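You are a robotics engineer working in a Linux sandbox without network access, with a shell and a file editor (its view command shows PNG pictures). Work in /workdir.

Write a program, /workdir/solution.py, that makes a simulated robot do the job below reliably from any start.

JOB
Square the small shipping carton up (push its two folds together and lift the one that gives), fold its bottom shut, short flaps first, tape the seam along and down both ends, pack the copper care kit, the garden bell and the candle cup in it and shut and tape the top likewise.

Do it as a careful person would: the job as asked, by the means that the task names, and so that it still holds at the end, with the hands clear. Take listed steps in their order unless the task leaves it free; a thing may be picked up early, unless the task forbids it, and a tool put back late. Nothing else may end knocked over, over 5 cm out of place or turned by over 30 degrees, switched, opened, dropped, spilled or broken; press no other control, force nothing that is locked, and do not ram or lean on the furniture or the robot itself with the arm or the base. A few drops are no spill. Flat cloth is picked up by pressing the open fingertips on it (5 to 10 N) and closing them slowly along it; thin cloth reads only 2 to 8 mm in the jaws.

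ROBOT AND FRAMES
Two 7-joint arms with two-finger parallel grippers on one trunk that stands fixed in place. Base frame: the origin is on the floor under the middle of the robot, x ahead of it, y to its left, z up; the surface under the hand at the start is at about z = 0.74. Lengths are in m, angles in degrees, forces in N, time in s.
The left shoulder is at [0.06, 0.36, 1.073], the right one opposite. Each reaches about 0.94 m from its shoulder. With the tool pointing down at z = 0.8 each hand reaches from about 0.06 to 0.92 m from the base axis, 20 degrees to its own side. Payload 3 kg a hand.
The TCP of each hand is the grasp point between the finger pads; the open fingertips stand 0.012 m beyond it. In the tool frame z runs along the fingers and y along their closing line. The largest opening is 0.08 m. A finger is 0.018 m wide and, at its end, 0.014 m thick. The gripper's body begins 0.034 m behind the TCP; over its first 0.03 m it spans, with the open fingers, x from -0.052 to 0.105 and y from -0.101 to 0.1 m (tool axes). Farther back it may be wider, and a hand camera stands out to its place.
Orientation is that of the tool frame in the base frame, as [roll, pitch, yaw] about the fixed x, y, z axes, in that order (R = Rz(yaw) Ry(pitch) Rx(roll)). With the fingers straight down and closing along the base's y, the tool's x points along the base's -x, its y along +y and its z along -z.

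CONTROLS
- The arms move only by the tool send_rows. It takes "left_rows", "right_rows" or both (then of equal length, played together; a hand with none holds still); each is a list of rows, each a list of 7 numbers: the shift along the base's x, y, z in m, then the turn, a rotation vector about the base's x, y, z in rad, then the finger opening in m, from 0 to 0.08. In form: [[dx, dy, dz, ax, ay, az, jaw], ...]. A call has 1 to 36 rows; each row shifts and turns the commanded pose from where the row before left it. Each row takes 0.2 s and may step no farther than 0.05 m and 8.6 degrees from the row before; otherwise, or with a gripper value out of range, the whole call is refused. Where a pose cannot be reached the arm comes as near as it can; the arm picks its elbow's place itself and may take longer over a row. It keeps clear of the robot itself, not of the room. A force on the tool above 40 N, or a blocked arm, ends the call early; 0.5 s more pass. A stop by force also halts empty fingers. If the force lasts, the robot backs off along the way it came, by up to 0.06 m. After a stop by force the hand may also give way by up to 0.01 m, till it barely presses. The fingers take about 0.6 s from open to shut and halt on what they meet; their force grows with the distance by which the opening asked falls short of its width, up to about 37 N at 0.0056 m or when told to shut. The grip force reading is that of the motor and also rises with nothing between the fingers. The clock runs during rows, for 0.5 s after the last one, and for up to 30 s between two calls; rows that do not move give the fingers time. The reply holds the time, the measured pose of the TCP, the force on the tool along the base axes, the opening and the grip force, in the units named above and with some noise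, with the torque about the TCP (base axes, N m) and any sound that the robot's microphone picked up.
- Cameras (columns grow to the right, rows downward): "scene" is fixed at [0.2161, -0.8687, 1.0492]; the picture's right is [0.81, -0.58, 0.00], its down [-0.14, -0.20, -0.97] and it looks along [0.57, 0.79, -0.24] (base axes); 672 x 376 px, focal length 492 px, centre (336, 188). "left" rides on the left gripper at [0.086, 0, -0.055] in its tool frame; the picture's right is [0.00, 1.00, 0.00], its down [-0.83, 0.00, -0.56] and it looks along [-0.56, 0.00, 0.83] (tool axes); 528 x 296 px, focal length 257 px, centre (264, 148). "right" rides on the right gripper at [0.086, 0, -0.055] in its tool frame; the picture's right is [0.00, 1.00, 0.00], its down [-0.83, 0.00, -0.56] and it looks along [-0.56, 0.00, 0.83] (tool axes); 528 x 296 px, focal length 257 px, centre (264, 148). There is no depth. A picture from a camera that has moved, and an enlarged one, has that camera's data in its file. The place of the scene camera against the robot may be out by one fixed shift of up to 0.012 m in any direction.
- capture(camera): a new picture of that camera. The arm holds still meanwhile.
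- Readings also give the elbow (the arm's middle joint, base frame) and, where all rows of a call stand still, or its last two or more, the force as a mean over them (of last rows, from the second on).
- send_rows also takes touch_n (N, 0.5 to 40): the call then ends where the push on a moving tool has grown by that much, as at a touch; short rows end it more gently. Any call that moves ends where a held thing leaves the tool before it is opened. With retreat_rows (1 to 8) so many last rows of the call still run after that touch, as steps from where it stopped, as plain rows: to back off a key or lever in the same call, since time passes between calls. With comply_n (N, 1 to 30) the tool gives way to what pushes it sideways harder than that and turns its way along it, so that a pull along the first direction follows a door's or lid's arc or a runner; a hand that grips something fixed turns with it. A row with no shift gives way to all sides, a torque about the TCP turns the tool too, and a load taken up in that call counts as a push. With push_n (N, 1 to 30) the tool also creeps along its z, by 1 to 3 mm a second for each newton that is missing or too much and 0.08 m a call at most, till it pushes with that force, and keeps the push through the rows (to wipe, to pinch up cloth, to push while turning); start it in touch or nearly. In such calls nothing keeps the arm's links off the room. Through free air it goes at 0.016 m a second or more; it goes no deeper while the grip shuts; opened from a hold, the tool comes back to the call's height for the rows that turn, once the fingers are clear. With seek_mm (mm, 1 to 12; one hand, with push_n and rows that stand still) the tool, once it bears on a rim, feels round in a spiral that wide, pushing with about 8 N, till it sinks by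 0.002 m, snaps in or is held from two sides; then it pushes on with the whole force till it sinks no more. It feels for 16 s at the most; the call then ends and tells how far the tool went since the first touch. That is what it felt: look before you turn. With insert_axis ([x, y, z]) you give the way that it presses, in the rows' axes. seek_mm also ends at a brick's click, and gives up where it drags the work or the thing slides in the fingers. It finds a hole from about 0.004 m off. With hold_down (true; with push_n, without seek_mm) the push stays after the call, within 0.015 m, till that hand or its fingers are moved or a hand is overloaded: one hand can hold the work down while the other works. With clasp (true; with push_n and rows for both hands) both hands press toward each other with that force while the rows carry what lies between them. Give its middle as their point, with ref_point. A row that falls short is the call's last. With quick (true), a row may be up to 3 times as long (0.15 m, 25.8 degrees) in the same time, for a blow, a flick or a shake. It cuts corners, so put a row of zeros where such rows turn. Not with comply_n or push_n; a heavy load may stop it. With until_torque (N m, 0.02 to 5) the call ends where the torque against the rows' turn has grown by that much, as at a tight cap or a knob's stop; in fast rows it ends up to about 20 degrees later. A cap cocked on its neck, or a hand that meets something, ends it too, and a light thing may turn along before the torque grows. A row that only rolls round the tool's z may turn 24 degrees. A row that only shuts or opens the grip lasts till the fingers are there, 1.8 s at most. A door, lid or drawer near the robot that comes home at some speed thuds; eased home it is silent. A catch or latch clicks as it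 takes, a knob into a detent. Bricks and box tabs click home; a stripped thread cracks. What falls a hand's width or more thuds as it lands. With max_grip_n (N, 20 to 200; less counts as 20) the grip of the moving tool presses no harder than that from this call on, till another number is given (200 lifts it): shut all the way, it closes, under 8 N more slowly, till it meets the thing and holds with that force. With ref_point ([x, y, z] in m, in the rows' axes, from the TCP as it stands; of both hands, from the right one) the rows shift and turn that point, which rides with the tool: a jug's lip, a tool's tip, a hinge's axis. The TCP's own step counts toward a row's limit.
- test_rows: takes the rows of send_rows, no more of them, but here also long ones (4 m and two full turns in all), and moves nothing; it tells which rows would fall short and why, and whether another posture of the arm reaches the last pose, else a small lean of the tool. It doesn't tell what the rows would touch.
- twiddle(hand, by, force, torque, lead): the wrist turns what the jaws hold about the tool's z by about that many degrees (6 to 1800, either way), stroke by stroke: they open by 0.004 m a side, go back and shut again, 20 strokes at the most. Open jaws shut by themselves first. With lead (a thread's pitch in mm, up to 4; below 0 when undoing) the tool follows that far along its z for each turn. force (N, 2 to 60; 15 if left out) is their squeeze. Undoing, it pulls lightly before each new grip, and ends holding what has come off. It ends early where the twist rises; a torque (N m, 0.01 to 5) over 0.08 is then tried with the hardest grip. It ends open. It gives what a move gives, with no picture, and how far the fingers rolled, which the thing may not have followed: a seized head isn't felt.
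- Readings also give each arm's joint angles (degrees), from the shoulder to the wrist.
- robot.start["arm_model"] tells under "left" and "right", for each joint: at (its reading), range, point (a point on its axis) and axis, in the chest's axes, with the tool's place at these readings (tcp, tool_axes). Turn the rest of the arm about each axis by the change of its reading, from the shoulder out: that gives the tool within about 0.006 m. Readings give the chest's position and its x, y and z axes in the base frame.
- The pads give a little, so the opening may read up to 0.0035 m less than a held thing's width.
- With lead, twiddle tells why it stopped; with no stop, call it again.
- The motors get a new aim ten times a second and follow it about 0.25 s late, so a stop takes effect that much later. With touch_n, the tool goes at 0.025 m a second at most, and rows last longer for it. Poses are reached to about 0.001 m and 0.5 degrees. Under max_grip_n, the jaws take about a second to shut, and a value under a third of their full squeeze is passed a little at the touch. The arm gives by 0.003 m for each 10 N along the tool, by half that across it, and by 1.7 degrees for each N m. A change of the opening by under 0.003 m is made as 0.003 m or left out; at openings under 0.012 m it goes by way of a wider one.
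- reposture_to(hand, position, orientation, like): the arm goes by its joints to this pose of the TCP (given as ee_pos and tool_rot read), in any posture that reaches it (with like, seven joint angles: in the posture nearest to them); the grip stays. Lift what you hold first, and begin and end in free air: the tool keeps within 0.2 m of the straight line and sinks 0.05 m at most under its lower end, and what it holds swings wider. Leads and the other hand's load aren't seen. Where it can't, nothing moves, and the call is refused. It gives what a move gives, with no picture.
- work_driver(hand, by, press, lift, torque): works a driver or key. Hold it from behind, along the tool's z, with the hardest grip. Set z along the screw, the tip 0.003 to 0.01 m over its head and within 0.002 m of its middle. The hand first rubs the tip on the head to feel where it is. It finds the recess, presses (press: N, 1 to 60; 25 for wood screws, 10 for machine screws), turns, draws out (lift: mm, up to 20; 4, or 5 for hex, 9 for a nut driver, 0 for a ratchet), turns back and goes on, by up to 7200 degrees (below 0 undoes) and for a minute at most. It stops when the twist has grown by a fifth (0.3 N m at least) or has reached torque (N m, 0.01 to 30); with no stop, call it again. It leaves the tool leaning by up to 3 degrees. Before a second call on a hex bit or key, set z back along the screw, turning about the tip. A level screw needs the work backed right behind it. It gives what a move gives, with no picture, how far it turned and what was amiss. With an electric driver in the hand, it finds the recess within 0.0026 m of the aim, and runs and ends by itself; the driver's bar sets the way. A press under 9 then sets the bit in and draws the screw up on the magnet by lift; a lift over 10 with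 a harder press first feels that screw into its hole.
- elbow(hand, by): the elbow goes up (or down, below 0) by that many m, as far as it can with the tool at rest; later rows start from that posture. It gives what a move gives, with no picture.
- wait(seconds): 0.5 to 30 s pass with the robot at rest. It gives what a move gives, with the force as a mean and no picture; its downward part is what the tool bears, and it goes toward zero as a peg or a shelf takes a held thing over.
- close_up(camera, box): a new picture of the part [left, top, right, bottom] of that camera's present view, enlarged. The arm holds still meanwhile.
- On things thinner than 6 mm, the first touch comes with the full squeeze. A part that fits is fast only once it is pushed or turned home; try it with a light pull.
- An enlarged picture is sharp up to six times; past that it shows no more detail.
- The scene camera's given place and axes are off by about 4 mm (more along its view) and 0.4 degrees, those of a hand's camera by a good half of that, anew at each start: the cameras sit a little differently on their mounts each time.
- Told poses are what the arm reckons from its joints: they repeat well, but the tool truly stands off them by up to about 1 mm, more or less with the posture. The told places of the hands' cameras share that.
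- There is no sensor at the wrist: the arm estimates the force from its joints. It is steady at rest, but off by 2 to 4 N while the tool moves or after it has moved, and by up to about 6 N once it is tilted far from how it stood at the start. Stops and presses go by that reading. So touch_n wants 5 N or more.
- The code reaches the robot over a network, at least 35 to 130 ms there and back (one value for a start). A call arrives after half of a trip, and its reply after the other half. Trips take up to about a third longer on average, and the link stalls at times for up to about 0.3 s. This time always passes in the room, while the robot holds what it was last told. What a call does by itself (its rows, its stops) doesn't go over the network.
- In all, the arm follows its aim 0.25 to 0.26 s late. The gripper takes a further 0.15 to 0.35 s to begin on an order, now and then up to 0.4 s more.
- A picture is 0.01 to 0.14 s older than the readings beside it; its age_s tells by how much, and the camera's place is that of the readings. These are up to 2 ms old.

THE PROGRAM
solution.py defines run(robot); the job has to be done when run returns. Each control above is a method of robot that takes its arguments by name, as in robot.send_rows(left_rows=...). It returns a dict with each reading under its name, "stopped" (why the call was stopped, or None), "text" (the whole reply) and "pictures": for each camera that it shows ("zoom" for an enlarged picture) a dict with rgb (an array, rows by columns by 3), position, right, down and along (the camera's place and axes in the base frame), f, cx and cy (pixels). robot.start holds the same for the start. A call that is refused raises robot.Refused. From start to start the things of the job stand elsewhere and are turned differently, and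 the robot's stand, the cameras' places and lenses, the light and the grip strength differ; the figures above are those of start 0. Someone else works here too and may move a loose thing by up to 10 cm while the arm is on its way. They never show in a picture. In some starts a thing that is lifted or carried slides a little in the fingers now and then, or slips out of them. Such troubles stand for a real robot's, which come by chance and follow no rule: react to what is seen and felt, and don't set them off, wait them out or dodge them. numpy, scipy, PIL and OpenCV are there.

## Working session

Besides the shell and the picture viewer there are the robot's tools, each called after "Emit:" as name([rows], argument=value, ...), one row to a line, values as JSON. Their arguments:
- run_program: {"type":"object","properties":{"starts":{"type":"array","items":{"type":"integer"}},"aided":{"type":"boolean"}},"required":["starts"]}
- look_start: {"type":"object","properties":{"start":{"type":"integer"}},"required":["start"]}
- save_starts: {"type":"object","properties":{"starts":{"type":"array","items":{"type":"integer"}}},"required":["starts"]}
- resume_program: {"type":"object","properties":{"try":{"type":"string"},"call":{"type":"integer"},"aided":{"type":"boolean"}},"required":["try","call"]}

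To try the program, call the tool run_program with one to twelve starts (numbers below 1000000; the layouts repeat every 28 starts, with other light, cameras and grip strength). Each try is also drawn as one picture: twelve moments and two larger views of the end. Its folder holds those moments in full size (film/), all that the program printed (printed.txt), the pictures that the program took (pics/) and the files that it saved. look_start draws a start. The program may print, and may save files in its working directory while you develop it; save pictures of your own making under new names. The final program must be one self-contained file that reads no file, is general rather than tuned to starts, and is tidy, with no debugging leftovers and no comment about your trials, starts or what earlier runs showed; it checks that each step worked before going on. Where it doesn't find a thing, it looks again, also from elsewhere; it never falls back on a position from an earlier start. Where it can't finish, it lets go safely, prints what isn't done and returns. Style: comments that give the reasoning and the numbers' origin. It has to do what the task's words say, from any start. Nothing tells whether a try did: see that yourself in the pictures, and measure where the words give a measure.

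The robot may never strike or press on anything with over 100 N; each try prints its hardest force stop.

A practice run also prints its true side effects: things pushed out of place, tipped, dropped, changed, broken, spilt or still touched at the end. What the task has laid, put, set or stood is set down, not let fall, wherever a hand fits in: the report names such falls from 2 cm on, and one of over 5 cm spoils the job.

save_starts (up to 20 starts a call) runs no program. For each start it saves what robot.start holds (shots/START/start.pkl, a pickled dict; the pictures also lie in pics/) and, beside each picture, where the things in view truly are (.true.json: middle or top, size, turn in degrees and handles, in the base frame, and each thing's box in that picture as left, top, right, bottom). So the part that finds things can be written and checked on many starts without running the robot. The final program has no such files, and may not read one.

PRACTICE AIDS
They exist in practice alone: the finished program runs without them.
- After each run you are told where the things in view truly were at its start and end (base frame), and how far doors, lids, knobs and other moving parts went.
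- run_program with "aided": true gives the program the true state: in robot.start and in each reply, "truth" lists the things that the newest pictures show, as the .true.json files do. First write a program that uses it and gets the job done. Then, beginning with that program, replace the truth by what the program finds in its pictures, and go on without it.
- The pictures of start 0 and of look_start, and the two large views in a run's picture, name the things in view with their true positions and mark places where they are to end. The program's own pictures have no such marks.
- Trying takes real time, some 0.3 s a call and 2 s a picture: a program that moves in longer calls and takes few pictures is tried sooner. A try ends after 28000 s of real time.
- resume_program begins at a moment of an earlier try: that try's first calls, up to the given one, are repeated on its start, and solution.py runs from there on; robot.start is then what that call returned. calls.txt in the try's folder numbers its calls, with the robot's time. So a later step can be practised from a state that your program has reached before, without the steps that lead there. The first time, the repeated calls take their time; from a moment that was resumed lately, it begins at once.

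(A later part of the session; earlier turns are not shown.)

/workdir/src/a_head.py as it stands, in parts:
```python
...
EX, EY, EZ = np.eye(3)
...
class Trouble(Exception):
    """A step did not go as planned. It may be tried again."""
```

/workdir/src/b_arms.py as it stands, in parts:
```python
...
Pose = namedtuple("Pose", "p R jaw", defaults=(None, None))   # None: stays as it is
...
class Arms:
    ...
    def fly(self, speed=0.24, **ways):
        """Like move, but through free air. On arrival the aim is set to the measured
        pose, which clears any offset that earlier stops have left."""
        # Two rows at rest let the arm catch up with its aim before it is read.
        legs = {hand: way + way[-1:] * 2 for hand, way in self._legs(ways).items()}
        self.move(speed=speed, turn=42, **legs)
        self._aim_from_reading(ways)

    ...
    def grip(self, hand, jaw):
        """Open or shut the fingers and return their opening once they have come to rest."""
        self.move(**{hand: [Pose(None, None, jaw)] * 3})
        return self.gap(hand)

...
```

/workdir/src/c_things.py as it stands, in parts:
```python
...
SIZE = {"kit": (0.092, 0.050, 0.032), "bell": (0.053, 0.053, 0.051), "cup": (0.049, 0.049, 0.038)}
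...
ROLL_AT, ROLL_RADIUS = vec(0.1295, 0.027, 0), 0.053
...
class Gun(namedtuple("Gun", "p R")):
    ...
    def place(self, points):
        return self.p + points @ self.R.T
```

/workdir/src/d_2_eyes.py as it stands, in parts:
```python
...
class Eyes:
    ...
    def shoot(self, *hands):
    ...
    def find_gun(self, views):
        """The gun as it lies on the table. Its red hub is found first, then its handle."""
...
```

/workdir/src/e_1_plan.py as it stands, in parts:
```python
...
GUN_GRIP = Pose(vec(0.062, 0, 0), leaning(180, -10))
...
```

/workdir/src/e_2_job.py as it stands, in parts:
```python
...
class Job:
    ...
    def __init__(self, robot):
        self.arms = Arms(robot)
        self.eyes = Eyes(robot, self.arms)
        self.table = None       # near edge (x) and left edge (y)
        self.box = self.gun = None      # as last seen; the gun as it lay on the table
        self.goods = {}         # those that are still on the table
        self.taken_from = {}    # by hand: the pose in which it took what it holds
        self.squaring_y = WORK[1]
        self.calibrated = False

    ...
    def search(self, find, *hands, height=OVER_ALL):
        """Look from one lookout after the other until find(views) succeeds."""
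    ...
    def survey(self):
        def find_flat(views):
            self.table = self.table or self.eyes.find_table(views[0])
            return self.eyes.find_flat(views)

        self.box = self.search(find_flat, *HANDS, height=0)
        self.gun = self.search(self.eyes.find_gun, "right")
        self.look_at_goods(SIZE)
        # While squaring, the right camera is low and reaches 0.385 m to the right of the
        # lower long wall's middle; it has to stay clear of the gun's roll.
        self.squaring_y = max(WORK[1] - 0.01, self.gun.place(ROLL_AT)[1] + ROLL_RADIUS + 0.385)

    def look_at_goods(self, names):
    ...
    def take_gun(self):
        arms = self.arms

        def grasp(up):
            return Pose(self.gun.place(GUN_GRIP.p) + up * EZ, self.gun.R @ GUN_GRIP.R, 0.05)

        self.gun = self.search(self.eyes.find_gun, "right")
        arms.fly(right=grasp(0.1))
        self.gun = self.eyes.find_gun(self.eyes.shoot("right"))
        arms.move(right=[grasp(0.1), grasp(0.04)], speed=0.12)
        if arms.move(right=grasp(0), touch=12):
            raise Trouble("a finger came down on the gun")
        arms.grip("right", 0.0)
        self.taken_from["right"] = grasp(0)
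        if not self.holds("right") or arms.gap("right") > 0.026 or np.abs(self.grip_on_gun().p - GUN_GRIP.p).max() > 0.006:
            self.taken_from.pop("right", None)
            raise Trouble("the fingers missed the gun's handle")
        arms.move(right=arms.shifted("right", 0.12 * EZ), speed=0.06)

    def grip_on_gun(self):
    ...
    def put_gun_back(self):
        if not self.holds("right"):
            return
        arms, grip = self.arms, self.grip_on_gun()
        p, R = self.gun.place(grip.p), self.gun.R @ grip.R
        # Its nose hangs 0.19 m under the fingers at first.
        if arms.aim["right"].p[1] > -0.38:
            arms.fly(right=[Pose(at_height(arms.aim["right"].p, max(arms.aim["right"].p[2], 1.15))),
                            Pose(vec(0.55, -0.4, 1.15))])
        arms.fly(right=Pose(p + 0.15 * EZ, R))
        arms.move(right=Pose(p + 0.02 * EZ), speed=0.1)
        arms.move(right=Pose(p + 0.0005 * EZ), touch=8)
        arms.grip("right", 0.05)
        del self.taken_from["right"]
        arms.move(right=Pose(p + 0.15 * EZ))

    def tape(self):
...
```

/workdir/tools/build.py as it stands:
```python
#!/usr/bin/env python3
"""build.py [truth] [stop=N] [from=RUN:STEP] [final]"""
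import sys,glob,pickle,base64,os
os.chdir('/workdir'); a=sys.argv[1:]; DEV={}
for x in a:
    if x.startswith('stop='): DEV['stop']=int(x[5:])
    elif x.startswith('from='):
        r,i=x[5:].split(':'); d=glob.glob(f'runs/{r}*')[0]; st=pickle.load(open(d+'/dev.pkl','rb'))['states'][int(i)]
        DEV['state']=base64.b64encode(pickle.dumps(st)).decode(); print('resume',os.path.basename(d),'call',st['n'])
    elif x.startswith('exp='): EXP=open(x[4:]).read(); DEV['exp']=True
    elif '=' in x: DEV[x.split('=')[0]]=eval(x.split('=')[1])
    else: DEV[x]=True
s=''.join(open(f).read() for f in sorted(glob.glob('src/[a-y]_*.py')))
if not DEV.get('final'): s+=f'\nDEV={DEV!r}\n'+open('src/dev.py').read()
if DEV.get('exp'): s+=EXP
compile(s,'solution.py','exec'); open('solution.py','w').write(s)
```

View /workdir/runs/068_start13/film.png

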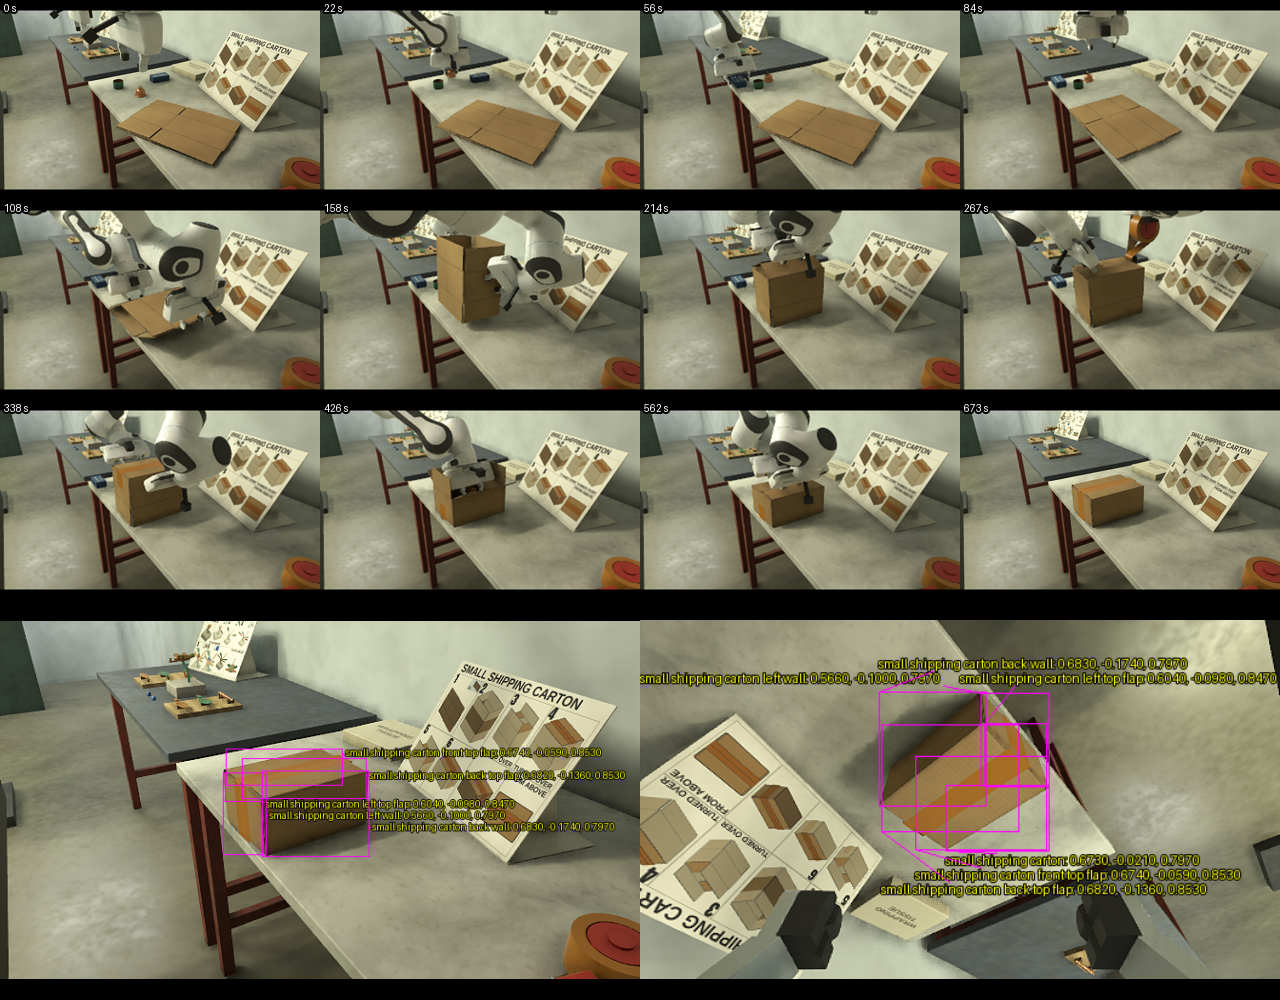

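```bash
cd /workdir && python3 tools/build.py
```

```text
(no output)
```

Emit:
run_program(starts=[0,9,17,5], aided=true)

```text
start 0: the program ran to its end; ended at 723 s after 401 calls; force stops 0; side effects: none; picture: runs/069_start0/film.png
truly, at the start (base frame, m): small shipping carton middle [0.715, -0.266, 0.742], turned -80.0 degrees; copper care kit middle [0.596, -0.058, 0.756], turned -92.0 degrees; small shipping carton inside top [0.667, -0.275, 0.818], turned -80.0 degrees; garden bell middle [0.69, 0.044, 0.765], turned 49.0 degrees; candle cup middle [0.774, -0.06, 0.759], turned 167.0 degrees; small shipping carton front bottom flap middle [0.623, -0.283, 0.742], turned to 0.0 degrees (shut 90.0, open 0.0); small shipping carton back bottom flap middle [0.65, -0.431, 0.751], turned to 0.0 degrees (shut 90.0, open 0.0); small shipping carton left bottom flap middle [0.621, -0.248, 0.748], turned to 0.0 degrees (shut 90.0, open 0.0); small shipping carton right bottom flap middle [0.66, -0.464, 0.744], turned to -0.0 degrees (shut 90.0, open 0.0); small shipping carton left wall middle [0.709, -0.232, 0.748], turned to 2.0 degrees (shut 90.0, open 0.0); small shipping carton back wall middle [0.742, -0.414, 0.751], turned to 178.0 degrees (shut 90.0, open 0.0); small shipping carton right wall middle [0.748, -0.449, 0.744], turned to 2.0 degrees (shut 90.0, open 0.0); small shipping carton left top flap middle [0.798, -0.216, 0.748], turned to 0.0 degrees (shut 90.0, open 0.0); small shipping carton front top flap middle [0.808, -0.25, 0.742], turned to 0.0 degrees (shut 90.0, open 0.0); small shipping carton back top flap middle [0.834, -0.397, 0.751], turned to 0.0 degrees (shut 90.0, open 0.0); small shipping carton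 right top flap middle [0.837, -0.432, 0.744], turned to -0.0 degrees (shut 90.0, open 0.0)
truly, at the end (base frame, m): small shipping carton middle [0.679, -0.02, 0.797], turned 0.0 degrees; small shipping carton front top flap middle [0.679, -0.058, 0.853], turned to 90.4 degrees (shut 90.0, open 0.0); small shipping carton left top flap middle [0.609, -0.095, 0.846], turned to 94.2 degrees (shut 90.0, open 0.0); small shipping carton back top flap middle [0.686, -0.135, 0.853], turned to 90.2 degrees (shut 90.0, open 0.0); small shipping carton left wall middle [0.571, -0.097, 0.797], turned to 87.4 degrees (shut 90.0, open 0.0); small shipping carton back wall middle [0.686, -0.173, 0.797], turned to 92.6 degrees (shut 90.0, open 0.0)
truly, parts that move: small shipping carton front bottom flap turns from 90 (shut) to 0 (open) degrees: 0 at the start, 0 to 90.4 on the way, 90 at the end; small shipping carton back bottom flap turns from 90 (shut) to 0 (open) degrees: 0 at the start, -5 to 90.4 on the way, 90 at the end; small shipping carton left bottom flap turns from 90 (shut) to 0 (open) degrees: 0 at the start, 0 to 158.7 on the way, 90.8 at the end; small shipping carton right bottom flap turns from 90 (shut) to 0 (open) degrees: -0 at the start, -0 to 159.2 on the way, 90.9 at the end; small shipping carton left wall turns from 90 (shut) to 0 (open) degrees: 2 at the start, 2 to 130 on the way, 87.4 at the end; small shipping carton back wall turns from 90 (shut) to 0 (open) degrees: 178 at the start, 50 to 178 on the way, 92.6 at the end; small shipping carton right wall turns from 90 (shut) to 0 (open) degrees: 2 at the start, 2 to 130 on the way, 87.4 at the end; small shipping carton left top flap turns from 90 (shut) to 0 (open) degrees: 0 at the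 start, 0 to 158.8 on the way, 94.2 at the end
Trying to pack the bell: stopped in row 4 (left hand): the held thing left the tool; the commanded pose is now the measured one
ok 15 calls 401

start 9: the program ran to its end; ended at 782 s after 429 calls; force stops 0; side effects: none; picture: runs/069_start9/film.png
truly, at the start (base frame, m): small shipping carton middle [0.748, -0.157, 0.742], turned -107.0 degrees; copper care kit middle [0.671, 0.113, 0.756], turned 24.0 degrees; small shipping carton inside top [0.701, -0.142, 0.818], turned -107.0 degrees; garden bell middle [0.774, 0.007, 0.765], turned 107.0 degrees; candle cup middle [0.554, 0.14, 0.759], turned -154.0 degrees; small shipping carton back bottom flap middle [0.614, -0.272, 0.751], turned to 0.0 degrees (shut 90.0, open 0.0); small shipping carton right bottom flap middle [0.607, -0.307, 0.744], turned to -0.0 degrees (shut 90.0, open 0.0); small shipping carton back wall middle [0.703, -0.3, 0.751], turned to 178.0 degrees (shut 90.0, open 0.0); small shipping carton front bottom flap middle [0.658, -0.129, 0.742], turned to 0.0 degrees (shut 90.0, open 0.0); small shipping carton back top flap middle [0.793, -0.328, 0.751], turned to 0.0 degrees (shut 90.0, open 0.0); small shipping carton left bottom flap middle [0.673, -0.097, 0.748], turned to 0.0 degrees (shut 90.0, open 0.0); small shipping carton left wall middle [0.758, -0.123, 0.748], turned to 2.0 degrees (shut 90.0, open 0.0); red tape gun middle [0.724, -0.556, 0.769], turned 10.0 degrees; small shipping carton front top flap middle [0.838, -0.185, 0.742], turned to 0.0 degrees (shut 90.0, open 0.0); small shipping carton left top flap middle [0.844, -0.15, 0.748], turned to 0.0 degrees (shut 90.0, open 0.0)
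truly, at the end (base frame, m): small shipping carton middle [0.676, -0.021, 0.797], turned 1.0 degrees; small shipping carton front top flap middle [0.677, -0.059, 0.853], turned to 90.4 degrees (shut 90.0, open 0.0); small shipping carton left top flap middle [0.607, -0.098, 0.846], turned to 94.3 degrees (shut 90.0, open 0.0); small shipping carton back top flap middle [0.685, -0.136, 0.853], turned to 90.3 degrees (shut 90.0, open 0.0); small shipping carton left wall middle [0.569, -0.1, 0.797], turned to 87.4 degrees (shut 90.0, open 0.0); small shipping carton back wall middle [0.686, -0.175, 0.797], turned to 92.6 degrees (shut 90.0, open 0.0)
truly, parts that move: small shipping carton back bottom flap turns from 90 (shut) to 0 (open) degrees: 0 at the start, -4.8 to 90.5 on the way, 90 at the end; small shipping carton right bottom flap turns from 90 (shut) to 0 (open) degrees: -0 at the start, -0 to 163.2 on the way, 93.1 at the end; small shipping carton back wall turns from 90 (shut) to 0 (open) degrees: 178 at the start, 49.3 to 178 on the way, 92.6 at the end; small shipping carton front bottom flap turns from 90 (shut) to 0 (open) degrees: 0 at the start, 0 to 90.4 on the way, 90 at the end; small shipping carton back top flap turns from 90 (shut) to 0 (open) degrees: 0 at the start, -120.1 to 90.4 on the way, 90.3 at the end; small shipping carton left bottom flap turns from 90 (shut) to 0 (open) degrees: 0 at the start, 0 to 155.6 on the way, 89.7 at the end; small shipping carton left wall turns from 90 (shut) to 0 (open) degrees: 2 at the start, 2 to 130.7 on the way, 87.4 at the end; small shipping carton front top flap turns from 90 (shut) to 0 (open) degrees: 0 at the start, -119.1 to 90.4 on the way, 90.4 at the end
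Trying to tape the bottom: stopped in row 9 (right hand): the held thing left the tool; the commanded pose is now the measured one
Trying to pack the bell: the bell is not where it was
ok 15 calls 429

start 17: the program ran to its end; ended at 667 s after 368 calls; force stops 0; side effects: none; picture: runs/069_start17/film.png
truly, at the start (base frame, m): small shipping carton middle [0.648, -0.185, 0.742], turned -97.0 degrees; copper care kit middle [0.732, 0.086, 0.756], turned 4.0 degrees; small shipping carton inside top [0.599, -0.179, 0.818], turned -97.0 degrees; garden bell middle [0.688, -0.007, 0.765], turned 62.0 degrees; candle cup middle [0.722, 0.187, 0.759], turned -130.0 degrees; small shipping carton back wall middle [0.63, -0.334, 0.751], turned to 178.0 degrees (shut 90.0, open 0.0); small shipping carton back bottom flap middle [0.537, -0.323, 0.751], turned to 0.0 degrees (shut 90.0, open 0.0); small shipping carton back top flap middle [0.723, -0.345, 0.751], turned to 0.0 degrees (shut 90.0, open 0.0); small shipping carton left wall middle [0.652, -0.15, 0.748], turned to 2.0 degrees (shut 90.0, open 0.0); small shipping carton front bottom flap middle [0.555, -0.174, 0.742], turned to 0.0 degrees (shut 90.0, open 0.0); small shipping carton front top flap middle [0.741, -0.197, 0.742], turned to 0.0 degrees (shut 90.0, open 0.0); small shipping carton left bottom flap middle [0.563, -0.139, 0.748], turned to 0.0 degrees (shut 90.0, open 0.0); small shipping carton left top flap middle [0.742, -0.161, 0.748], turned to 0.0 degrees (shut 90.0, open 0.0)
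truly, at the end (base frame, m): small shipping carton middle [0.676, -0.019, 0.797], turned 0.0 degrees; small shipping carton front top flap middle [0.676, -0.057, 0.853], turned to 90.4 degrees (shut 90.0, open 0.0); small shipping carton left top flap middle [0.606, -0.095, 0.847], turned to 93.2 degrees (shut 90.0, open 0.0); small shipping carton back top flap middle [0.683, -0.134, 0.853], turned to 90.3 degrees (shut 90.0, open 0.0); small shipping carton left wall middle [0.568, -0.097, 0.797], turned to 87.5 degrees (shut 90.0, open 0.0); small shipping carton back wall middle [0.683, -0.172, 0.797], turned to 92.5 degrees (shut 90.0, open 0.0); small shipping carton right top flap middle [0.753, -0.097, 0.846], turned to 94.7 degrees (shut 90.0, open 0.0)
truly, parts that move: small shipping carton back wall turns from 90 (shut) to 0 (open) degrees: 178 at the start, 50.3 to 178 on the way, 92.5 at the end; small shipping carton back bottom flap turns from 90 (shut) to 0 (open) degrees: 0 at the start, -4.9 to 90.4 on the way, 90 at the end; small shipping carton back top flap turns from 90 (shut) to 0 (open) degrees: 0 at the start, -117.7 to 90.4 on the way, 90.3 at the end; small shipping carton left wall turns from 90 (shut) to 0 (open) degrees: 2 at the start, 2 to 129.7 on the way, 87.5 at the end; small shipping carton front bottom flap turns from 90 (shut) to 0 (open) degrees: 0 at the start, 0 to 90.4 on the way, 90 at the end; small shipping carton front top flap turns from 90 (shut) to 0 (open) degrees: 0 at the start, -119.8 to 90.4 on the way, 90.4 at the end; small shipping carton left bottom flap turns from 90 (shut) to 0 (open) degrees: 0 at the start, 0 to 157.4 on the way, 90.2 at the end; small shipping carton left top flap turns from 90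 (shut) to 0 (open) degrees: 0 at the start, 0 to 157.2 on the way, 93.2 at the end
ok 15 calls 368

start 5: the program ran to its end; ended at 683 s after 375 calls; force stops 0; side effects: none; picture: runs/069_start5/film.png
truly, at the start (base frame, m): small shipping carton middle [0.702, -0.107, 0.742], turned -67.0 degrees; copper care kit middle [0.73, 0.305, 0.756], turned -64.0 degrees; small shipping carton inside top [0.657, -0.126, 0.818], turned -67.0 degrees; garden bell middle [0.745, 0.08, 0.765], turned 8.0 degrees; candle cup middle [0.614, 0.137, 0.759], turned 120.0 degrees; small shipping carton back bottom flap middle [0.674, -0.281, 0.751], turned to 0.0 degrees (shut 90.0, open 0.0); small shipping carton front bottom flap middle [0.616, -0.143, 0.742], turned to 0.0 degrees (shut 90.0, open 0.0); small shipping carton left bottom flap middle [0.606, -0.109, 0.748], turned to 0.0 degrees (shut 90.0, open 0.0); small shipping carton right bottom flap middle [0.691, -0.312, 0.744], turned to -0.0 degrees (shut 90.0, open 0.0); small shipping carton back wall middle [0.761, -0.245, 0.751], turned to 178.0 degrees (shut 90.0, open 0.0); small shipping carton left wall middle [0.689, -0.074, 0.748], turned to 2.0 degrees (shut 90.0, open 0.0); small shipping carton back top flap middle [0.847, -0.208, 0.751], turned to 0.0 degrees (shut 90.0, open 0.0); small shipping carton front top flap middle [0.789, -0.07, 0.742], turned to 0.0 degrees (shut 90.0, open 0.0); small shipping carton left top flap middle [0.772, -0.039, 0.748], turned to 0.0 degrees (shut 90.0, open 0.0); red tape gun middle [0.754, -0.535, 0.769], turned 19.0 degrees; carton leaflet middle [0.997, -0.102, 0.873], turned -78.0 degrees
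truly, at the end (base frame, m): small shipping carton middle [0.674, -0.02, 0.797], turned 1.0 degrees; small shipping carton front top flap middle [0.675, -0.058, 0.853], turned to 90.4 degrees (shut 90.0, open 0.0); small shipping carton left top flap middle [0.605, -0.096, 0.847], turned to 93.9 degrees (shut 90.0, open 0.0); small shipping carton back top flap middle [0.682, -0.135, 0.853], turned to 90.2 degrees (shut 90.0, open 0.0); small shipping carton left wall middle [0.567, -0.098, 0.797], turned to 87.4 degrees (shut 90.0, open 0.0); small shipping carton back wall middle [0.683, -0.173, 0.797], turned to 92.6 degrees (shut 90.0, open 0.0)
truly, parts that move: small shipping carton back bottom flap turns from 90 (shut) to 0 (open) degrees: 0 at the start, -4.4 to 90.4 on the way, 90 at the end; small shipping carton front bottom flap turns from 90 (shut) to 0 (open) degrees: 0 at the start, 0 to 90.4 on the way, 90 at the end; small shipping carton left bottom flap turns from 90 (shut) to 0 (open) degrees: 0 at the start, 0 to 154.5 on the way, 89.7 at the end; small shipping carton right bottom flap turns from 90 (shut) to 0 (open) degrees: -0 at the start, -0 to 164.3 on the way, 93.7 at the end; small shipping carton back wall turns from 90 (shut) to 0 (open) degrees: 178 at the start, 49.5 to 178 on the way, 92.6 at the end; small shipping carton left wall turns from 90 (shut) to 0 (open) degrees: 2 at the start, 2 to 130.5 on the way, 87.4 at the end; small shipping carton back top flap turns from 90 (shut) to 0 (open) degrees: 0 at the start, -119.6 to 90.4 on the way, 90.2 at the end; small shipping carton front top flap turns from 90 (shut) to 0 (open) degrees: 0 at the start, -119 to 90.4 on the way, 90.4 at the end
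ok 15 calls 375
```

```bash
cd /workdir; for s in 0 9; do echo "--- $s"; grep -B14 -A32 "^!!" runs/069_start$s/log.txt | sed -E 's/ q\([^)]*\)//g; s/0\.([0-9]{3})/.\1/g' | cut -c1-190; done
```

```text
--- 0
233 [424] set_down:1204<pack:1258 L p(.677 -.133 .817) F(-2 -2 1) g49.6 
234 [426] set_down:1205<pack:1258 L p(.677 -.133 .793) F(-1 -1 -0) g49.6 
235 [427] set_down:1206<pack:1258 L p(.677 -.133 .793) F(-0 -1 1) g69.6 
236 [430] pack:1259 L p(.678 -.133 1.001) F(-1 0 -1) g69.6 
   > is_in_box True
== 10 pack the bell (call 237)
238 [434] look_at_goods:1126<pack:1240 L p(.609 .120 1.197) F(-0 0 0) g79.6 
   > find_good bell (.7745 .1954) -0  met 1.00 err (1.5 -0.6) -0.0 tilt 0
240 [437] take:1186<pack:1252 L p(.775 .195 .864) F(-1 -0 2) g79.6 
   > find_good bell (.7730 .1970) -0  met 1.00 err (0.0 1.0) -0.0 tilt 0
242 [438] take:1192<pack:1252 L p(.773 .197 .815) F(-0 -1 2) g79.6 
243 [441] take:1193<pack:1252 L p(.772 .197 .765) F(-1 -1 2) g79.6 
245 [443] take:1197<pack:1252 L p(.773 .197 .764) F(-2 -2 1) g41.6 
246 [444] pack:1255 L p(.773 .198 .840) F(-2 0 2) g0.0 stopped in row 4 (left hand): the held thing left the tool; the commanded pose is now the measured one
!! recover <run_path>.Trouble: stopped in row 4 (left hand): the held thing left the tool; the commanded pose is now the measured one
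247 [445] back_off:1046<recover:1028 R p(.535 -.274 1.201) F(4 -2 -1) g80.0 
248 [447] back_off:1044<recover:1028 L p(.773 .198 .840) F(-2 -0 2) g50.0 
249 [450] back_off:1046<recover:1028 L p(.776 .209 1.060) F(-2 -0 2) g50.0 
250 [454] rest:1056<recover:1028 L p(.536 .071 1.201) F(0 -1 2) g80.0 
251 [456] rest:1056<recover:1028 R p(.536 -.271 1.201) F(2 -4 -0) g80.0 
   > find_box upright (.6783 -.1032) yaw -0.9 shear -2.5 flaps (1 -1 -61 -61) met 0.95 err (0.7 -1.9) -0.9 true shear -2.6 flaps (0 -0 -60 -60) tilt 90
254 [459] look_at_goods:1126<pack:1240 L p(.609 .120 1.196) F(-0 -1 2) g80.0 
   > find_good bell (.7758 .1998) 0  met 1.00 err (1.8 -1.2) 0.0 tilt 0
256 [462] take:1186<pack:1252 L p(.776 .200 .864) F(-2 -2 -0) g80.0 
   > find_good bell (.7745 .2022) -0  met 1.00 err (0.5 1.2) -0.0 tilt 0
258 [464] take:1192<pack:1252 L p(.774 .202 .815) F(-0 0 1) g80.0 
259 [466] take:1193<pack:1252 L p(.775 .202 .764) F(-1 -1 3) g80.0 
261 [468] take:1197<pack:1252 L p(.775 .202 .764) F(1 -1 3) g41.6 
262 [471] pack:1255 L p(.774 .203 1.001) F(-0 -2 1) g41.6 
263 [475] pack:1256 L p(.677 -.136 1.001) F(-1 -0 -1) g40.0 
   > has_moved False
266 [478] set_down:1204<pack:1258 L p(.677 -.137 .826) F(-1 0 0) g40.0 
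267 [480] set_down:1205<pack:1258 L p(.677 -.137 .804) F(-2 -0 5) g40.0 
268 [482] set_down:1206<pack:1258 L p(.677 -.137 .804) F(-1 -0 1) g70.0 
269 [484] pack:1259 L p(.677 -.136 1.001) F(-0 -1 0) g70.0 
   > is_in_box True
== 11 pack the cup (call 270)
271 [488] look_at_goods:1126<pack:1240 L p(.609 .119 1.198) F(2 -1 2) g80.0 
   > find_good cup (.6675 .1927) -0  met 0.86 err (-0.5 -1.3) -0.0 tilt 0
273 [491] take:1186<pack:1252 L p(.668 .192 .878) F(0 1 -1) g80.0 
   > find_good cup (.6671 .1936) -0  met 0.85 err (-0.9 -0.4) -0.0 tilt 0
275 [492] take:1192<pack:1252 L p(.668 .194 .829) F(1 -1 2) g80.0 
276 [495] take:1193<pack:1252 L p(.667 .194 .779) F(-1 -0 1) g80.0 
278 [497] take:1197<pack:1252 L p(.667 .194 .779) F(-1 -0 1) g48.0 
279 [500] pack:1255 L p(.667 .194 1.001) F(0 -1 -1) g48.0 
280 [503] pack:1256 L p(.679 -.082 1.000) F(0 0 -2) g48.0 
   > has_moved False
--- 9
150 [272] hold_seam:1550<seal:1533 L p(.604 -.100 1.042) F(-2 -1 0) g79.8 
   > has_moved False
153 [275] hold_seam:1552<seal:1533 L p(.605 -.100 .957) F(-1 -1 8) g69.5 
154 [277] hold_seam:1553<seal:1533 L p(.604 -.100 .943) F(-3 -2 17) g58.7 
   > has_moved False
157 [280] take_gun:1563<seal:1534 R p(.618 -.481 1.165) F(-0 0 -1) g80.0 
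   > find_gun (.6369 -.5883) 10.4 met 0.93
159 [283] take_gun:1564<seal:1534 R p(.698 -.577 .869) F(-0 -0 -0) g50.0 
   > find_gun (.6367 -.5885) 10.3 met 0.86 err (1.6 0.8 0.0) 0.3
161 [285] take_gun:1566<seal:1534 R p(.698 -.577 .809) F(-0 -0 -1) g50.0 
162 [287] take_gun:1567<seal:1534 R p(.698 -.578 .769) F(1 -1 -0) g50.0 
163 [289] take_gun:1569<seal:1534 R p(.697 -.578 .769) F(-1 -1 3) g21.9 
   > find_slide (0.6 0.0 -0.1) met 0.95
165 [291] take_gun:1574<seal:1534 R p(.698 -.578 .870) F(0 -0 -1) g0.0 stopped in row 9 (right hand): the held thing left the tool; the commanded pose is now the measured one
!! recover <run_path>.Trouble: stopped in row 9 (right hand): the held thing left the tool; the commanded pose is now the measured one
166 [293] back_off:1044<recover:1028 R p(.697 -.578 .871) F(0 -0 -1) g50.2 
167 [296] back_off:1046<recover:1028 R p(.694 -.578 1.060) F(1 -0 -2) g50.2 
168 [298] back_off:1046<recover:1028 L p(.592 -.102 1.069) F(-0 -0 -1) g59.5 
169 [301] rest:1056<recover:1028 L p(.535 .071 1.211) F(-0 1 -0) g79.5 
170 [302] rest:1059<recover:1028 L p(.535 .071 1.211) F(-0 1 -0) g79.5 
171 [305] rest:1056<recover:1028 R p(.535 -.272 1.202) F(-0 -2 -1) g80.0 
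   > find_box inverted (.6734 -.0975) yaw 1.9 shear 2.6 flaps (101 96 54 56) met 0.93 err (0.9 1.5) -0.1 true shear 2.6 flaps (92 97 53 53) tilt 90
174 [308] hold_seam:1550<seal:1533 L p(.595 -.101 1.042) F(-0 1 -1) g79.5 
   > has_moved False
177 [311] hold_seam:1552<seal:1533 L p(.595 -.100 .956) F(-0 -1 6) g69.8 
178 [314] hold_seam:1553<seal:1533 L p(.595 -.101 .943) F(-1 -0 17) g59.0 
   > has_moved False
181 [317] take_gun:1563<seal:1534 R p(.619 -.480 1.165) F(1 -0 -1) g80.0 
   > find_gun (.6296 -.6192) 12.3 met 0.93
183 [319] take_gun:1564<seal:1534 R p(.690 -.606 .869) F(-1 1 -0) g50.0 
   > find_gun (.6294 -.6195) 12.2 met 0.86 err (2.3 0.8 0.0) 0.2
185 [321] take_gun:1566<seal:1534 R p(.690 -.606 .809) F(-0 -1 -1) g50.0 
186 [323] take_gun:1567<seal:1534 R p(.690 -.606 .770) F(0 -1 1) g50.0 
187 [325] take_gun:1569<seal:1534 R p(.690 -.606 .769) F(0 -1 0) g21.9 
   > find_slide (0.3 0.7 0.3) met 0.92
189 [328] take_gun:1574<seal:1534 R p(.690 -.606 .888) F(0 -0 -6) g21.9 
190 [334] tape:1620<seal:1535 R p(.829 -.233 1.053) F(2 1 -6) g21.9 
   > find_slide (-0.6 0.2 -0.2) met 0.77
192 [336] tape:1625<seal:1535 R p(.840 -.092 1.055) F(0 -0 -5) g21.9 
193 [337] tape:1628<seal:1535 R p(.836 -.093 1.052) F(7 1 -5) g22.3 heard: rip
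194 [339] tape:1629<seal:1535 R p(.832 -.093 1.098) F(8 1 -6) g23.0 heard: rip
195 [341] tape:1631<seal:1535 R p(.808 -.093 1.121) F(2 1 -6) g21.9 
196 [343] tape:1634<seal:1535 R p(.807 -.093 1.113) F(2 -0 -2) g21.9 heard: rip
197 [344] tape:1634<seal:1535 R p(.806 -.093 1.113) F(3 -0 2) g21.9 
198 [347] tape:1639<seal:1535 R p(.727 -.095 1.113) F(4 1 4) g21.9 heard: rip, rip, rip
199 [348] tape:1642<seal:1535 L p(.565 -.099 .984) F(-1 1 -2) g59.8 
200 [352] tape:1643<seal:1535 L p(.692 -.035 .976) F(-2 -2 -1) g59.8 
--
258 [462] take:1197<pack:1252 L p(.575 .246 .770) F(1 -2 -0) g49.6 
259 [464] pack:1255 L p(.575 .246 1.001) F(-2 -1 -3) g49.6 
260 [470] pack:1256 L p(.676 -.130 1.001) F(-1 -2 -2) g49.6 
   > has_moved False
263 [474] set_down:1204<pack:1258 L p(.677 -.131 .818) F(-4 -1 -2) g49.6 
264 [476] set_down:1205<pack:1258 L p(.677 -.130 .793) F(-2 -2 -1) g49.6 
265 [477] set_down:1206<pack:1258 L p(.678 -.130 .793) F(-3 -2 0) g69.6 
266 [480] pack:1259 L p(.677 -.130 1.001) F(-1 -0 -2) g69.6 
   > is_in_box True
== 10 pack the bell (call 267)
268 [484] look_at_goods:1126<pack:1240 L p(.611 .119 1.198) F(1 -2 -2) g79.6 
   > find_good bell (.7849 .1995) 0  met 0.97 err (0.9 1.5) 0.0 tilt 0
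270 [490] take:1186<pack:1252 L p(.785 .198 .864) F(-2 1 -1) g79.6 
   > find_good bell (.8208 .2653) -0  met 1.00 err (-0.2 1.3) -0.0 tilt 0
!! recover <run_path>.Trouble: the bell is not where it was
272 [491] back_off:1046<recover:1028 R p(.535 -.273 1.201) F(1 -0 -1) g79.9 
273 [494] back_off:1046<recover:1028 L p(.774 .196 1.060) F(-2 -2 -1) g79.6 
274 [498] rest:1056<recover:1028 L p(.536 .073 1.201) F(1 -0 -1) g79.6 
275 [500] rest:1059<recover:1028 L p(.536 .073 1.201) F(1 -0 -1) g79.6 
276 [501] rest:1056<recover:1028 R p(.536 -.272 1.201) F(-0 0 -0) g79.9 
   > find_box upright (.6767 -.0995) yaw 0.5 shear -2.5 flaps (1 -2 -61 -61) met 0.95 err (1.1 1.2) 0.5 true shear -2.6 flaps (0 -0 -60 -61) tilt 90
279 [504] look_at_goods:1126<pack:1240 L p(.609 .120 1.197) F(-2 -2 -1) g79.6 
   > find_good bell (.8212 .2660) 0  met 1.00 err (0.2 2.0) 0.0 tilt 0
281 [510] take:1186<pack:1252 L p(.822 .267 .864) F(-3 -1 -0) g79.6 
   > find_good bell (.8209 .2652) -0  met 0.99 err (-0.1 1.2) -0.0 tilt 0
283 [512] take:1192<pack:1252 L p(.821 .265 .814) F(0 -0 -1) g79.6 
284 [514] take:1193<pack:1252 L p(.821 .265 .764) F(-2 0 1) g79.6 
286 [516] take:1197<pack:1252 L p(.821 .265 .764) F(-2 0 1) g42.2 
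287 [519] pack:1255 L p(.821 .266 1.000) F(-1 -1 -3) g42.2 
288 [527] pack:1256 L p(.677 -.130 1.000) F(-1 -1 -1) g42.2 
289 [528] pack:1256 L p(.677 -.130 1.000) F(-1 -1 -2) g42.2 
   > has_moved False
292 [532] set_down:1204<pack:1258 L p(.677 -.133 .827) F(-2 -2 -2) g42.2 
293 [533] set_down:1205<pack:1258 L p(.677 -.133 .801) F(-0 -1 -2) g42.2 
294 [535] set_down:1206<pack:1258 L p(.677 -.133 .801) F(-0 -1 -1) g70.2 
295 [537] pack:1259 L p(.676 -.134 1.000) F(-0 -1 -2) g70.2 
   > is_in_box True
== 11 pack the cup (call 296)
297 [541] look_at_goods:1126<pack:1240 L p(.608 .119 1.198) F(0 -3 -1) g80.0 
   > find_good cup (.6828 .2393) 0  met 0.96 err (-0.2 0.3) 0.0 tilt 0
299 [544] take:1186<pack:1252 L p(.683 .240 .878) F(-1 -1 -2) g80.0 
   > find_good cup (.6835 .2392) -0  met 0.89 err (0.5 0.2) -0.0 tilt 0
301 [546] take:1192<pack:1252 L p(.683 .239 .828) F(0 0 1) g80.0 
302 [548] take:1193<pack:1252 L p(.683 .239 .778) F(0 -1 0) g80.0 
304 [550] take:1197<pack:1252 L p(.683 .239 .778) F(0 -2 0) g47.6 
305 [553] pack:1255 L p(.683 .239 1.001) F(-2 -1 -2) g47.6 
306 [556] pack:1256 L p(.677 -.079 1.000) F(0 -0 -2) g47.6 
```

```bash
cd /workdir && python3 - <<'E'
def sub(f,a,b):
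    s=open(f).read(); assert s.count(a)==1,(f,a,s.count(a)); open(f,'w').write(s.replace(a,b))
J='src/e_2_job.py'
sub(J,'''        self.box = self.gun = None      # as last seen; the gun as it lay on the table
''','''        self.box = None         # as last seen
        self.gun_home = None    # where the gun lay when it was taken, until it is back there
''')
sub(J,'''        self.gun = self.search(self.eyes.find_gun, "right")
        self.look_at_goods(SIZE)''','''        gun = self.search(self.eyes.find_gun, "right")
        self.look_at_goods(SIZE)''')
sub(J,'self.gun.place(ROLL_AT)[1] + ROLL_RADIUS','gun.place(ROLL_AT)[1] + ROLL_RADIUS')
sub(J,'''            return Pose(self.gun.place(GUN_GRIP.p) + up * EZ, self.gun.R @ GUN_GRIP.R, 0.05)

        self.gun = self.search(self.eyes.find_gun, "right")
        arms.fly(right=grasp(0.1))
        self.gun = self.eyes.find_gun(self.eyes.shoot("right"))''','''            return Pose(gun.place(GUN_GRIP.p) + up * EZ, gun.R @ GUN_GRIP.R, 0.05)

        gun = self.search(self.eyes.find_gun, "right")
        arms.fly(right=grasp(0.1))
        gun = self.eyes.find_gun(self.eyes.shoot("right"))''')
sub(J,'''            raise Trouble("the fingers missed the gun's handle")
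''','''            raise Trouble("the fingers missed the gun's handle")
        self.gun_home = self.gun_home or gun
''')
sub(J,'p, R = self.gun.place(grip.p), self.gun.R @ grip.R','p, R = self.gun_home.place(grip.p), self.gun_home.R @ grip.R')
sub(J,'''        del self.taken_from["right"]
''','''        del self.taken_from["right"]
        self.gun_home = None
''')
E
grep -n "self.gun\b" src/e_2_job.py; python3 tools/build.py
```

```text
(no output)
```

Emit:
run_program(starts=[1,2,3,4,6,7,8,10,11,12,14,15], aided=true)

```text
start 1: the program ran to its end; ended at 734 s after 401 calls; force stops 0; side effects: none; picture: runs/070_start1/film.png
truly, at the start (base frame, m): small shipping carton middle [0.722, -0.187, 0.742], turned -94.0 degrees; copper care kit middle [0.641, 0.145, 0.756], turned -134.0 degrees; small shipping carton inside top [0.673, -0.184, 0.818], turned -94.0 degrees; garden bell middle [0.636, 0.006, 0.765], turned -126.0 degrees; candle cup middle [0.807, 0.145, 0.759], turned -129.0 degrees; small shipping carton front bottom flap middle [0.628, -0.181, 0.742], turned to 0.0 degrees (shut 90.0, open 0.0); small shipping carton left bottom flap middle [0.635, -0.146, 0.748], turned to 0.0 degrees (shut 90.0, open 0.0); small shipping carton back bottom flap middle [0.618, -0.33, 0.751], turned to 0.0 degrees (shut 90.0, open 0.0); small shipping carton left wall middle [0.724, -0.152, 0.748], turned to 2.0 degrees (shut 90.0, open 0.0); small shipping carton back wall middle [0.712, -0.336, 0.751], turned to 178.0 degrees (shut 90.0, open 0.0)
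truly, at the end (base frame, m): small shipping carton middle [0.676, -0.02, 0.797], turned 1.0 degrees; small shipping carton front top flap middle [0.676, -0.058, 0.853], turned to 90.4 degrees (shut 90.0, open 0.0); small shipping carton left top flap middle [0.606, -0.096, 0.846], turned to 94.5 degrees (shut 90.0, open 0.0); small shipping carton back top flap middle [0.684, -0.135, 0.853], turned to 90.3 degrees (shut 90.0, open 0.0); small shipping carton left wall middle [0.568, -0.099, 0.797], turned to 87.5 degrees (shut 90.0, open 0.0); small shipping carton back wall middle [0.685, -0.173, 0.797], turned to 92.5 degrees (shut 90.0, open 0.0)
truly, parts that move: small shipping carton front bottom flap turns from 90 (shut) to 0 (open) degrees: 0 at the start, 0 to 90.5 on the way, 90 at the end; small shipping carton left bottom flap turns from 90 (shut) to 0 (open) degrees: 0 at the start, 0 to 163.7 on the way, 93.8 at the end; small shipping carton back bottom flap turns from 90 (shut) to 0 (open) degrees: 0 at the start, -5 to 90.4 on the way, 90 at the end; small shipping carton left wall turns from 90 (shut) to 0 (open) degrees: 2 at the start, 2 to 130.3 on the way, 87.5 at the end; small shipping carton back wall turns from 90 (shut) to 0 (open) degrees: 178 at the start, 49.7 to 178 on the way, 92.5 at the end; small shipping carton left top flap turns from 90 (shut) to 0 (open) degrees: 0 at the start, 0 to 159.2 on the way, 94.5 at the end; small shipping carton front top flap turns from 90 (shut) to 0 (open) degrees: 0 at the start, -119.6 to 90.4 on the way, 90.4 at the end; small shipping carton back top flap turns from 90 (shut) to 0 (open) degrees: 0 at the start, -120.2 to 90.4 on the way, 90.3 at the end
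Trying to pack the bell: the bell is not between the fingers
ok 15 calls 401

start 2: the program ran to its end; ended at 710 s after 388 calls; force stops 0; side effects: none; picture: runs/070_start2/film.png
truly, at the start (base frame, m): small shipping carton middle [0.74, -0.175, 0.742], turned -90.0 degrees; copper care kit middle [0.685, 0.122, 0.756], turned 26.0 degrees; small shipping carton inside top [0.69, -0.175, 0.818], turned -90.0 degrees; garden bell middle [0.784, 0.125, 0.765], turned -76.0 degrees; candle cup middle [0.805, 0.207, 0.759], turned 146.0 degrees; small shipping carton back bottom flap middle [0.646, -0.325, 0.751], turned to 0.0 degrees (shut 90.0, open 0.0); small shipping carton front bottom flap middle [0.646, -0.175, 0.742], turned to 0.0 degrees (shut 90.0, open 0.0); small shipping carton right bottom flap middle [0.65, -0.36, 0.744], turned to -0.0 degrees (shut 90.0, open 0.0); small shipping carton left bottom flap middle [0.65, -0.14, 0.748], turned to 0.0 degrees (shut 90.0, open 0.0); small shipping carton back wall middle [0.74, -0.325, 0.751], turned to 178.0 degrees (shut 90.0, open 0.0); small shipping carton right wall middle [0.74, -0.36, 0.744], turned to 2.0 degrees (shut 90.0, open 0.0); small shipping carton left wall middle [0.74, -0.14, 0.748], turned to 2.0 degrees (shut 90.0, open 0.0); small shipping carton back top flap middle [0.834, -0.325, 0.751], turned to 0.0 degrees (shut 90.0, open 0.0)
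truly, at the end (base frame, m): small shipping carton middle [0.674, -0.02, 0.797], turned 1.0 degrees; small shipping carton front top flap middle [0.674, -0.058, 0.853], turned to 90.4 degrees (shut 90.0, open 0.0); small shipping carton left top flap middle [0.604, -0.096, 0.847], turned to 93.0 degrees (shut 90.0, open 0.0); small shipping carton back top flap middle [0.682, -0.135, 0.853], turned to 90.2 degrees (shut 90.0, open 0.0); small shipping carton left wall middle [0.566, -0.099, 0.797], turned to 87.5 degrees (shut 90.0, open 0.0); small shipping carton back wall middle [0.683, -0.173, 0.797], turned to 92.5 degrees (shut 90.0, open 0.0)
truly, parts that move: small shipping carton back bottom flap turns from 90 (shut) to 0 (open) degrees: 0 at the start, -3.9 to 90.4 on the way, 90 at the end; small shipping carton front bottom flap turns from 90 (shut) to 0 (open) degrees: 0 at the start, 0 to 90.4 on the way, 90 at the end; small shipping carton right bottom flap turns from 90 (shut) to 0 (open) degrees: -0 at the start, -0 to 159.5 on the way, 91.2 at the end; small shipping carton left bottom flap turns from 90 (shut) to 0 (open) degrees: 0 at the start, 0 to 157.4 on the way, 90.2 at the end; small shipping carton back wall turns from 90 (shut) to 0 (open) degrees: 178 at the start, 50.1 to 178 on the way, 92.5 at the end; small shipping carton right wall turns from 90 (shut) to 0 (open) degrees: 2 at the start, 2 to 129.9 on the way, 87.5 at the end; small shipping carton left wall turns from 90 (shut) to 0 (open) degrees: 2 at the start, 2 to 129.9 on the way, 87.5 at the end; small shipping carton back top flap turns from 90 (shut) to 0 (open) degrees: 0 at the start, -119.4 to 90.4 on the way, 90.2 at the end
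Trying to pack the bell: a finger came down on the bell
ok 15 calls 388

start 3: the program ran to its end; ended at 694 s after 372 calls; force stops 0; side effects: none; picture: runs/070_start3/film.png
truly, at the start (base frame, m): small shipping carton middle [0.716, -0.219, 0.742], turned -64.0 degrees; copper care kit middle [0.749, 0.054, 0.756], turned -32.0 degrees; small shipping carton inside top [0.671, -0.24, 0.818], turned -64.0 degrees; garden bell middle [0.868, 0.016, 0.765], turned -12.0 degrees; candle cup middle [0.707, 0.174, 0.759], turned -45.0 degrees; small shipping carton left bottom flap middle [0.619, -0.226, 0.748], turned to 0.0 degrees (shut 90.0, open 0.0); small shipping carton front bottom flap middle [0.631, -0.26, 0.742], turned to 0.0 degrees (shut 90.0, open 0.0); small shipping carton back bottom flap middle [0.696, -0.394, 0.751], turned to 0.0 degrees (shut 90.0, open 0.0); small shipping carton right bottom flap middle [0.715, -0.424, 0.744], turned to -0.0 degrees (shut 90.0, open 0.0); small shipping carton left wall middle [0.7, -0.187, 0.748], turned to 2.0 degrees (shut 90.0, open 0.0); small shipping carton back wall middle [0.781, -0.354, 0.751], turned to 178.0 degrees (shut 90.0, open 0.0); small shipping carton left top flap middle [0.781, -0.148, 0.748], turned to 0.0 degrees (shut 90.0, open 0.0); small shipping carton front top flap middle [0.8, -0.178, 0.742], turned to 0.0 degrees (shut 90.0, open 0.0); small shipping carton back top flap middle [0.865, -0.313, 0.751], turned to 0.0 degrees (shut 90.0, open 0.0)
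truly, at the end (base frame, m): small shipping carton middle [0.675, -0.019, 0.797], turned 1.0 degrees; small shipping carton front top flap middle [0.675, -0.057, 0.853], turned to 90.4 degrees (shut 90.0, open 0.0); small shipping carton left top flap middle [0.606, -0.096, 0.847], turned to 93.8 degrees (shut 90.0, open 0.0); small shipping carton back top flap middle [0.684, -0.134, 0.853], turned to 90.3 degrees (shut 90.0, open 0.0); small shipping carton left wall middle [0.568, -0.099, 0.797], turned to 87.4 degrees (shut 90.0, open 0.0); small shipping carton back wall middle [0.685, -0.173, 0.797], turned to 92.6 degrees (shut 90.0, open 0.0)
truly, parts that move: small shipping carton left bottom flap turns from 90 (shut) to 0 (open) degrees: 0 at the start, 0 to 156.3 on the way, 89.8 at the end; small shipping carton front bottom flap turns from 90 (shut) to 0 (open) degrees: 0 at the start, 0 to 90.4 on the way, 90 at the end; small shipping carton back bottom flap turns from 90 (shut) to 0 (open) degrees: 0 at the start, -4.2 to 90.5 on the way, 90 at the end; small shipping carton right bottom flap turns from 90 (shut) to 0 (open) degrees: -0 at the start, -0 to 161.9 on the way, 92.4 at the end; small shipping carton left wall turns from 90 (shut) to 0 (open) degrees: 2 at the start, 2 to 130.6 on the way, 87.4 at the end; small shipping carton back wall turns from 90 (shut) to 0 (open) degrees: 178 at the start, 49.4 to 178 on the way, 92.6 at the end; small shipping carton left top flap turns from 90 (shut) to 0 (open) degrees: 0 at the start, 0 to 158.1 on the way, 93.8 at the end; small shipping carton front top flap turns from 90 (shut) to 0 (open) degrees: 0 at the start, -118.7 to 90.4 on the way, 90.4 at the end
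ok 15 calls 372

start 4: the program ran to its end; ended at 729 s after 380 calls; force stops 0; side effects: none; picture: runs/070_start4/film.png
truly, at the start (base frame, m): small shipping carton middle [0.74, -0.125, 0.742], turned -90.0 degrees; copper care kit middle [0.681, 0.082, 0.756], turned -103.0 degrees; small shipping carton inside top [0.69, -0.125, 0.818], turned -90.0 degrees; garden bell middle [0.877, 0.151, 0.765], turned -125.0 degrees; candle cup middle [0.784, 0.282, 0.759], turned -101.0 degrees; small shipping carton back bottom flap middle [0.646, -0.275, 0.751], turned to 0.0 degrees (shut 90.0, open 0.0); small shipping carton front bottom flap middle [0.646, -0.125, 0.742], turned to 0.0 degrees (shut 90.0, open 0.0); small shipping carton back wall middle [0.74, -0.275, 0.751], turned to 178.0 degrees (shut 90.0, open 0.0); small shipping carton left bottom flap middle [0.65, -0.09, 0.748], turned to 0.0 degrees (shut 90.0, open 0.0); small shipping carton left wall middle [0.74, -0.09, 0.748], turned to 2.0 degrees (shut 90.0, open 0.0); small shipping carton back top flap middle [0.834, -0.275, 0.751], turned to 0.0 degrees (shut 90.0, open 0.0); small shipping carton front top flap middle [0.834, -0.125, 0.742], turned to 0.0 degrees (shut 90.0, open 0.0); small shipping carton left top flap middle [0.83, -0.09, 0.748], turned to 0.0 degrees (shut 90.0, open 0.0); red tape gun middle [0.774, -0.556, 0.769], turned 10.0 degrees
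truly, at the end (base frame, m): small shipping carton middle [0.675, -0.019, 0.797], turned 1.0 degrees; small shipping carton front top flap middle [0.676, -0.057, 0.853], turned to 90.4 degrees (shut 90.0, open 0.0); small shipping carton left top flap middle [0.605, -0.095, 0.846], turned to 94.7 degrees (shut 90.0, open 0.0); small shipping carton back top flap middle [0.683, -0.134, 0.853], turned to 90.3 degrees (shut 90.0, open 0.0); small shipping carton left wall middle [0.567, -0.097, 0.797], turned to 87.5 degrees (shut 90.0, open 0.0); small shipping carton back wall middle [0.683, -0.172, 0.797], turned to 92.5 degrees (shut 90.0, open 0.0)
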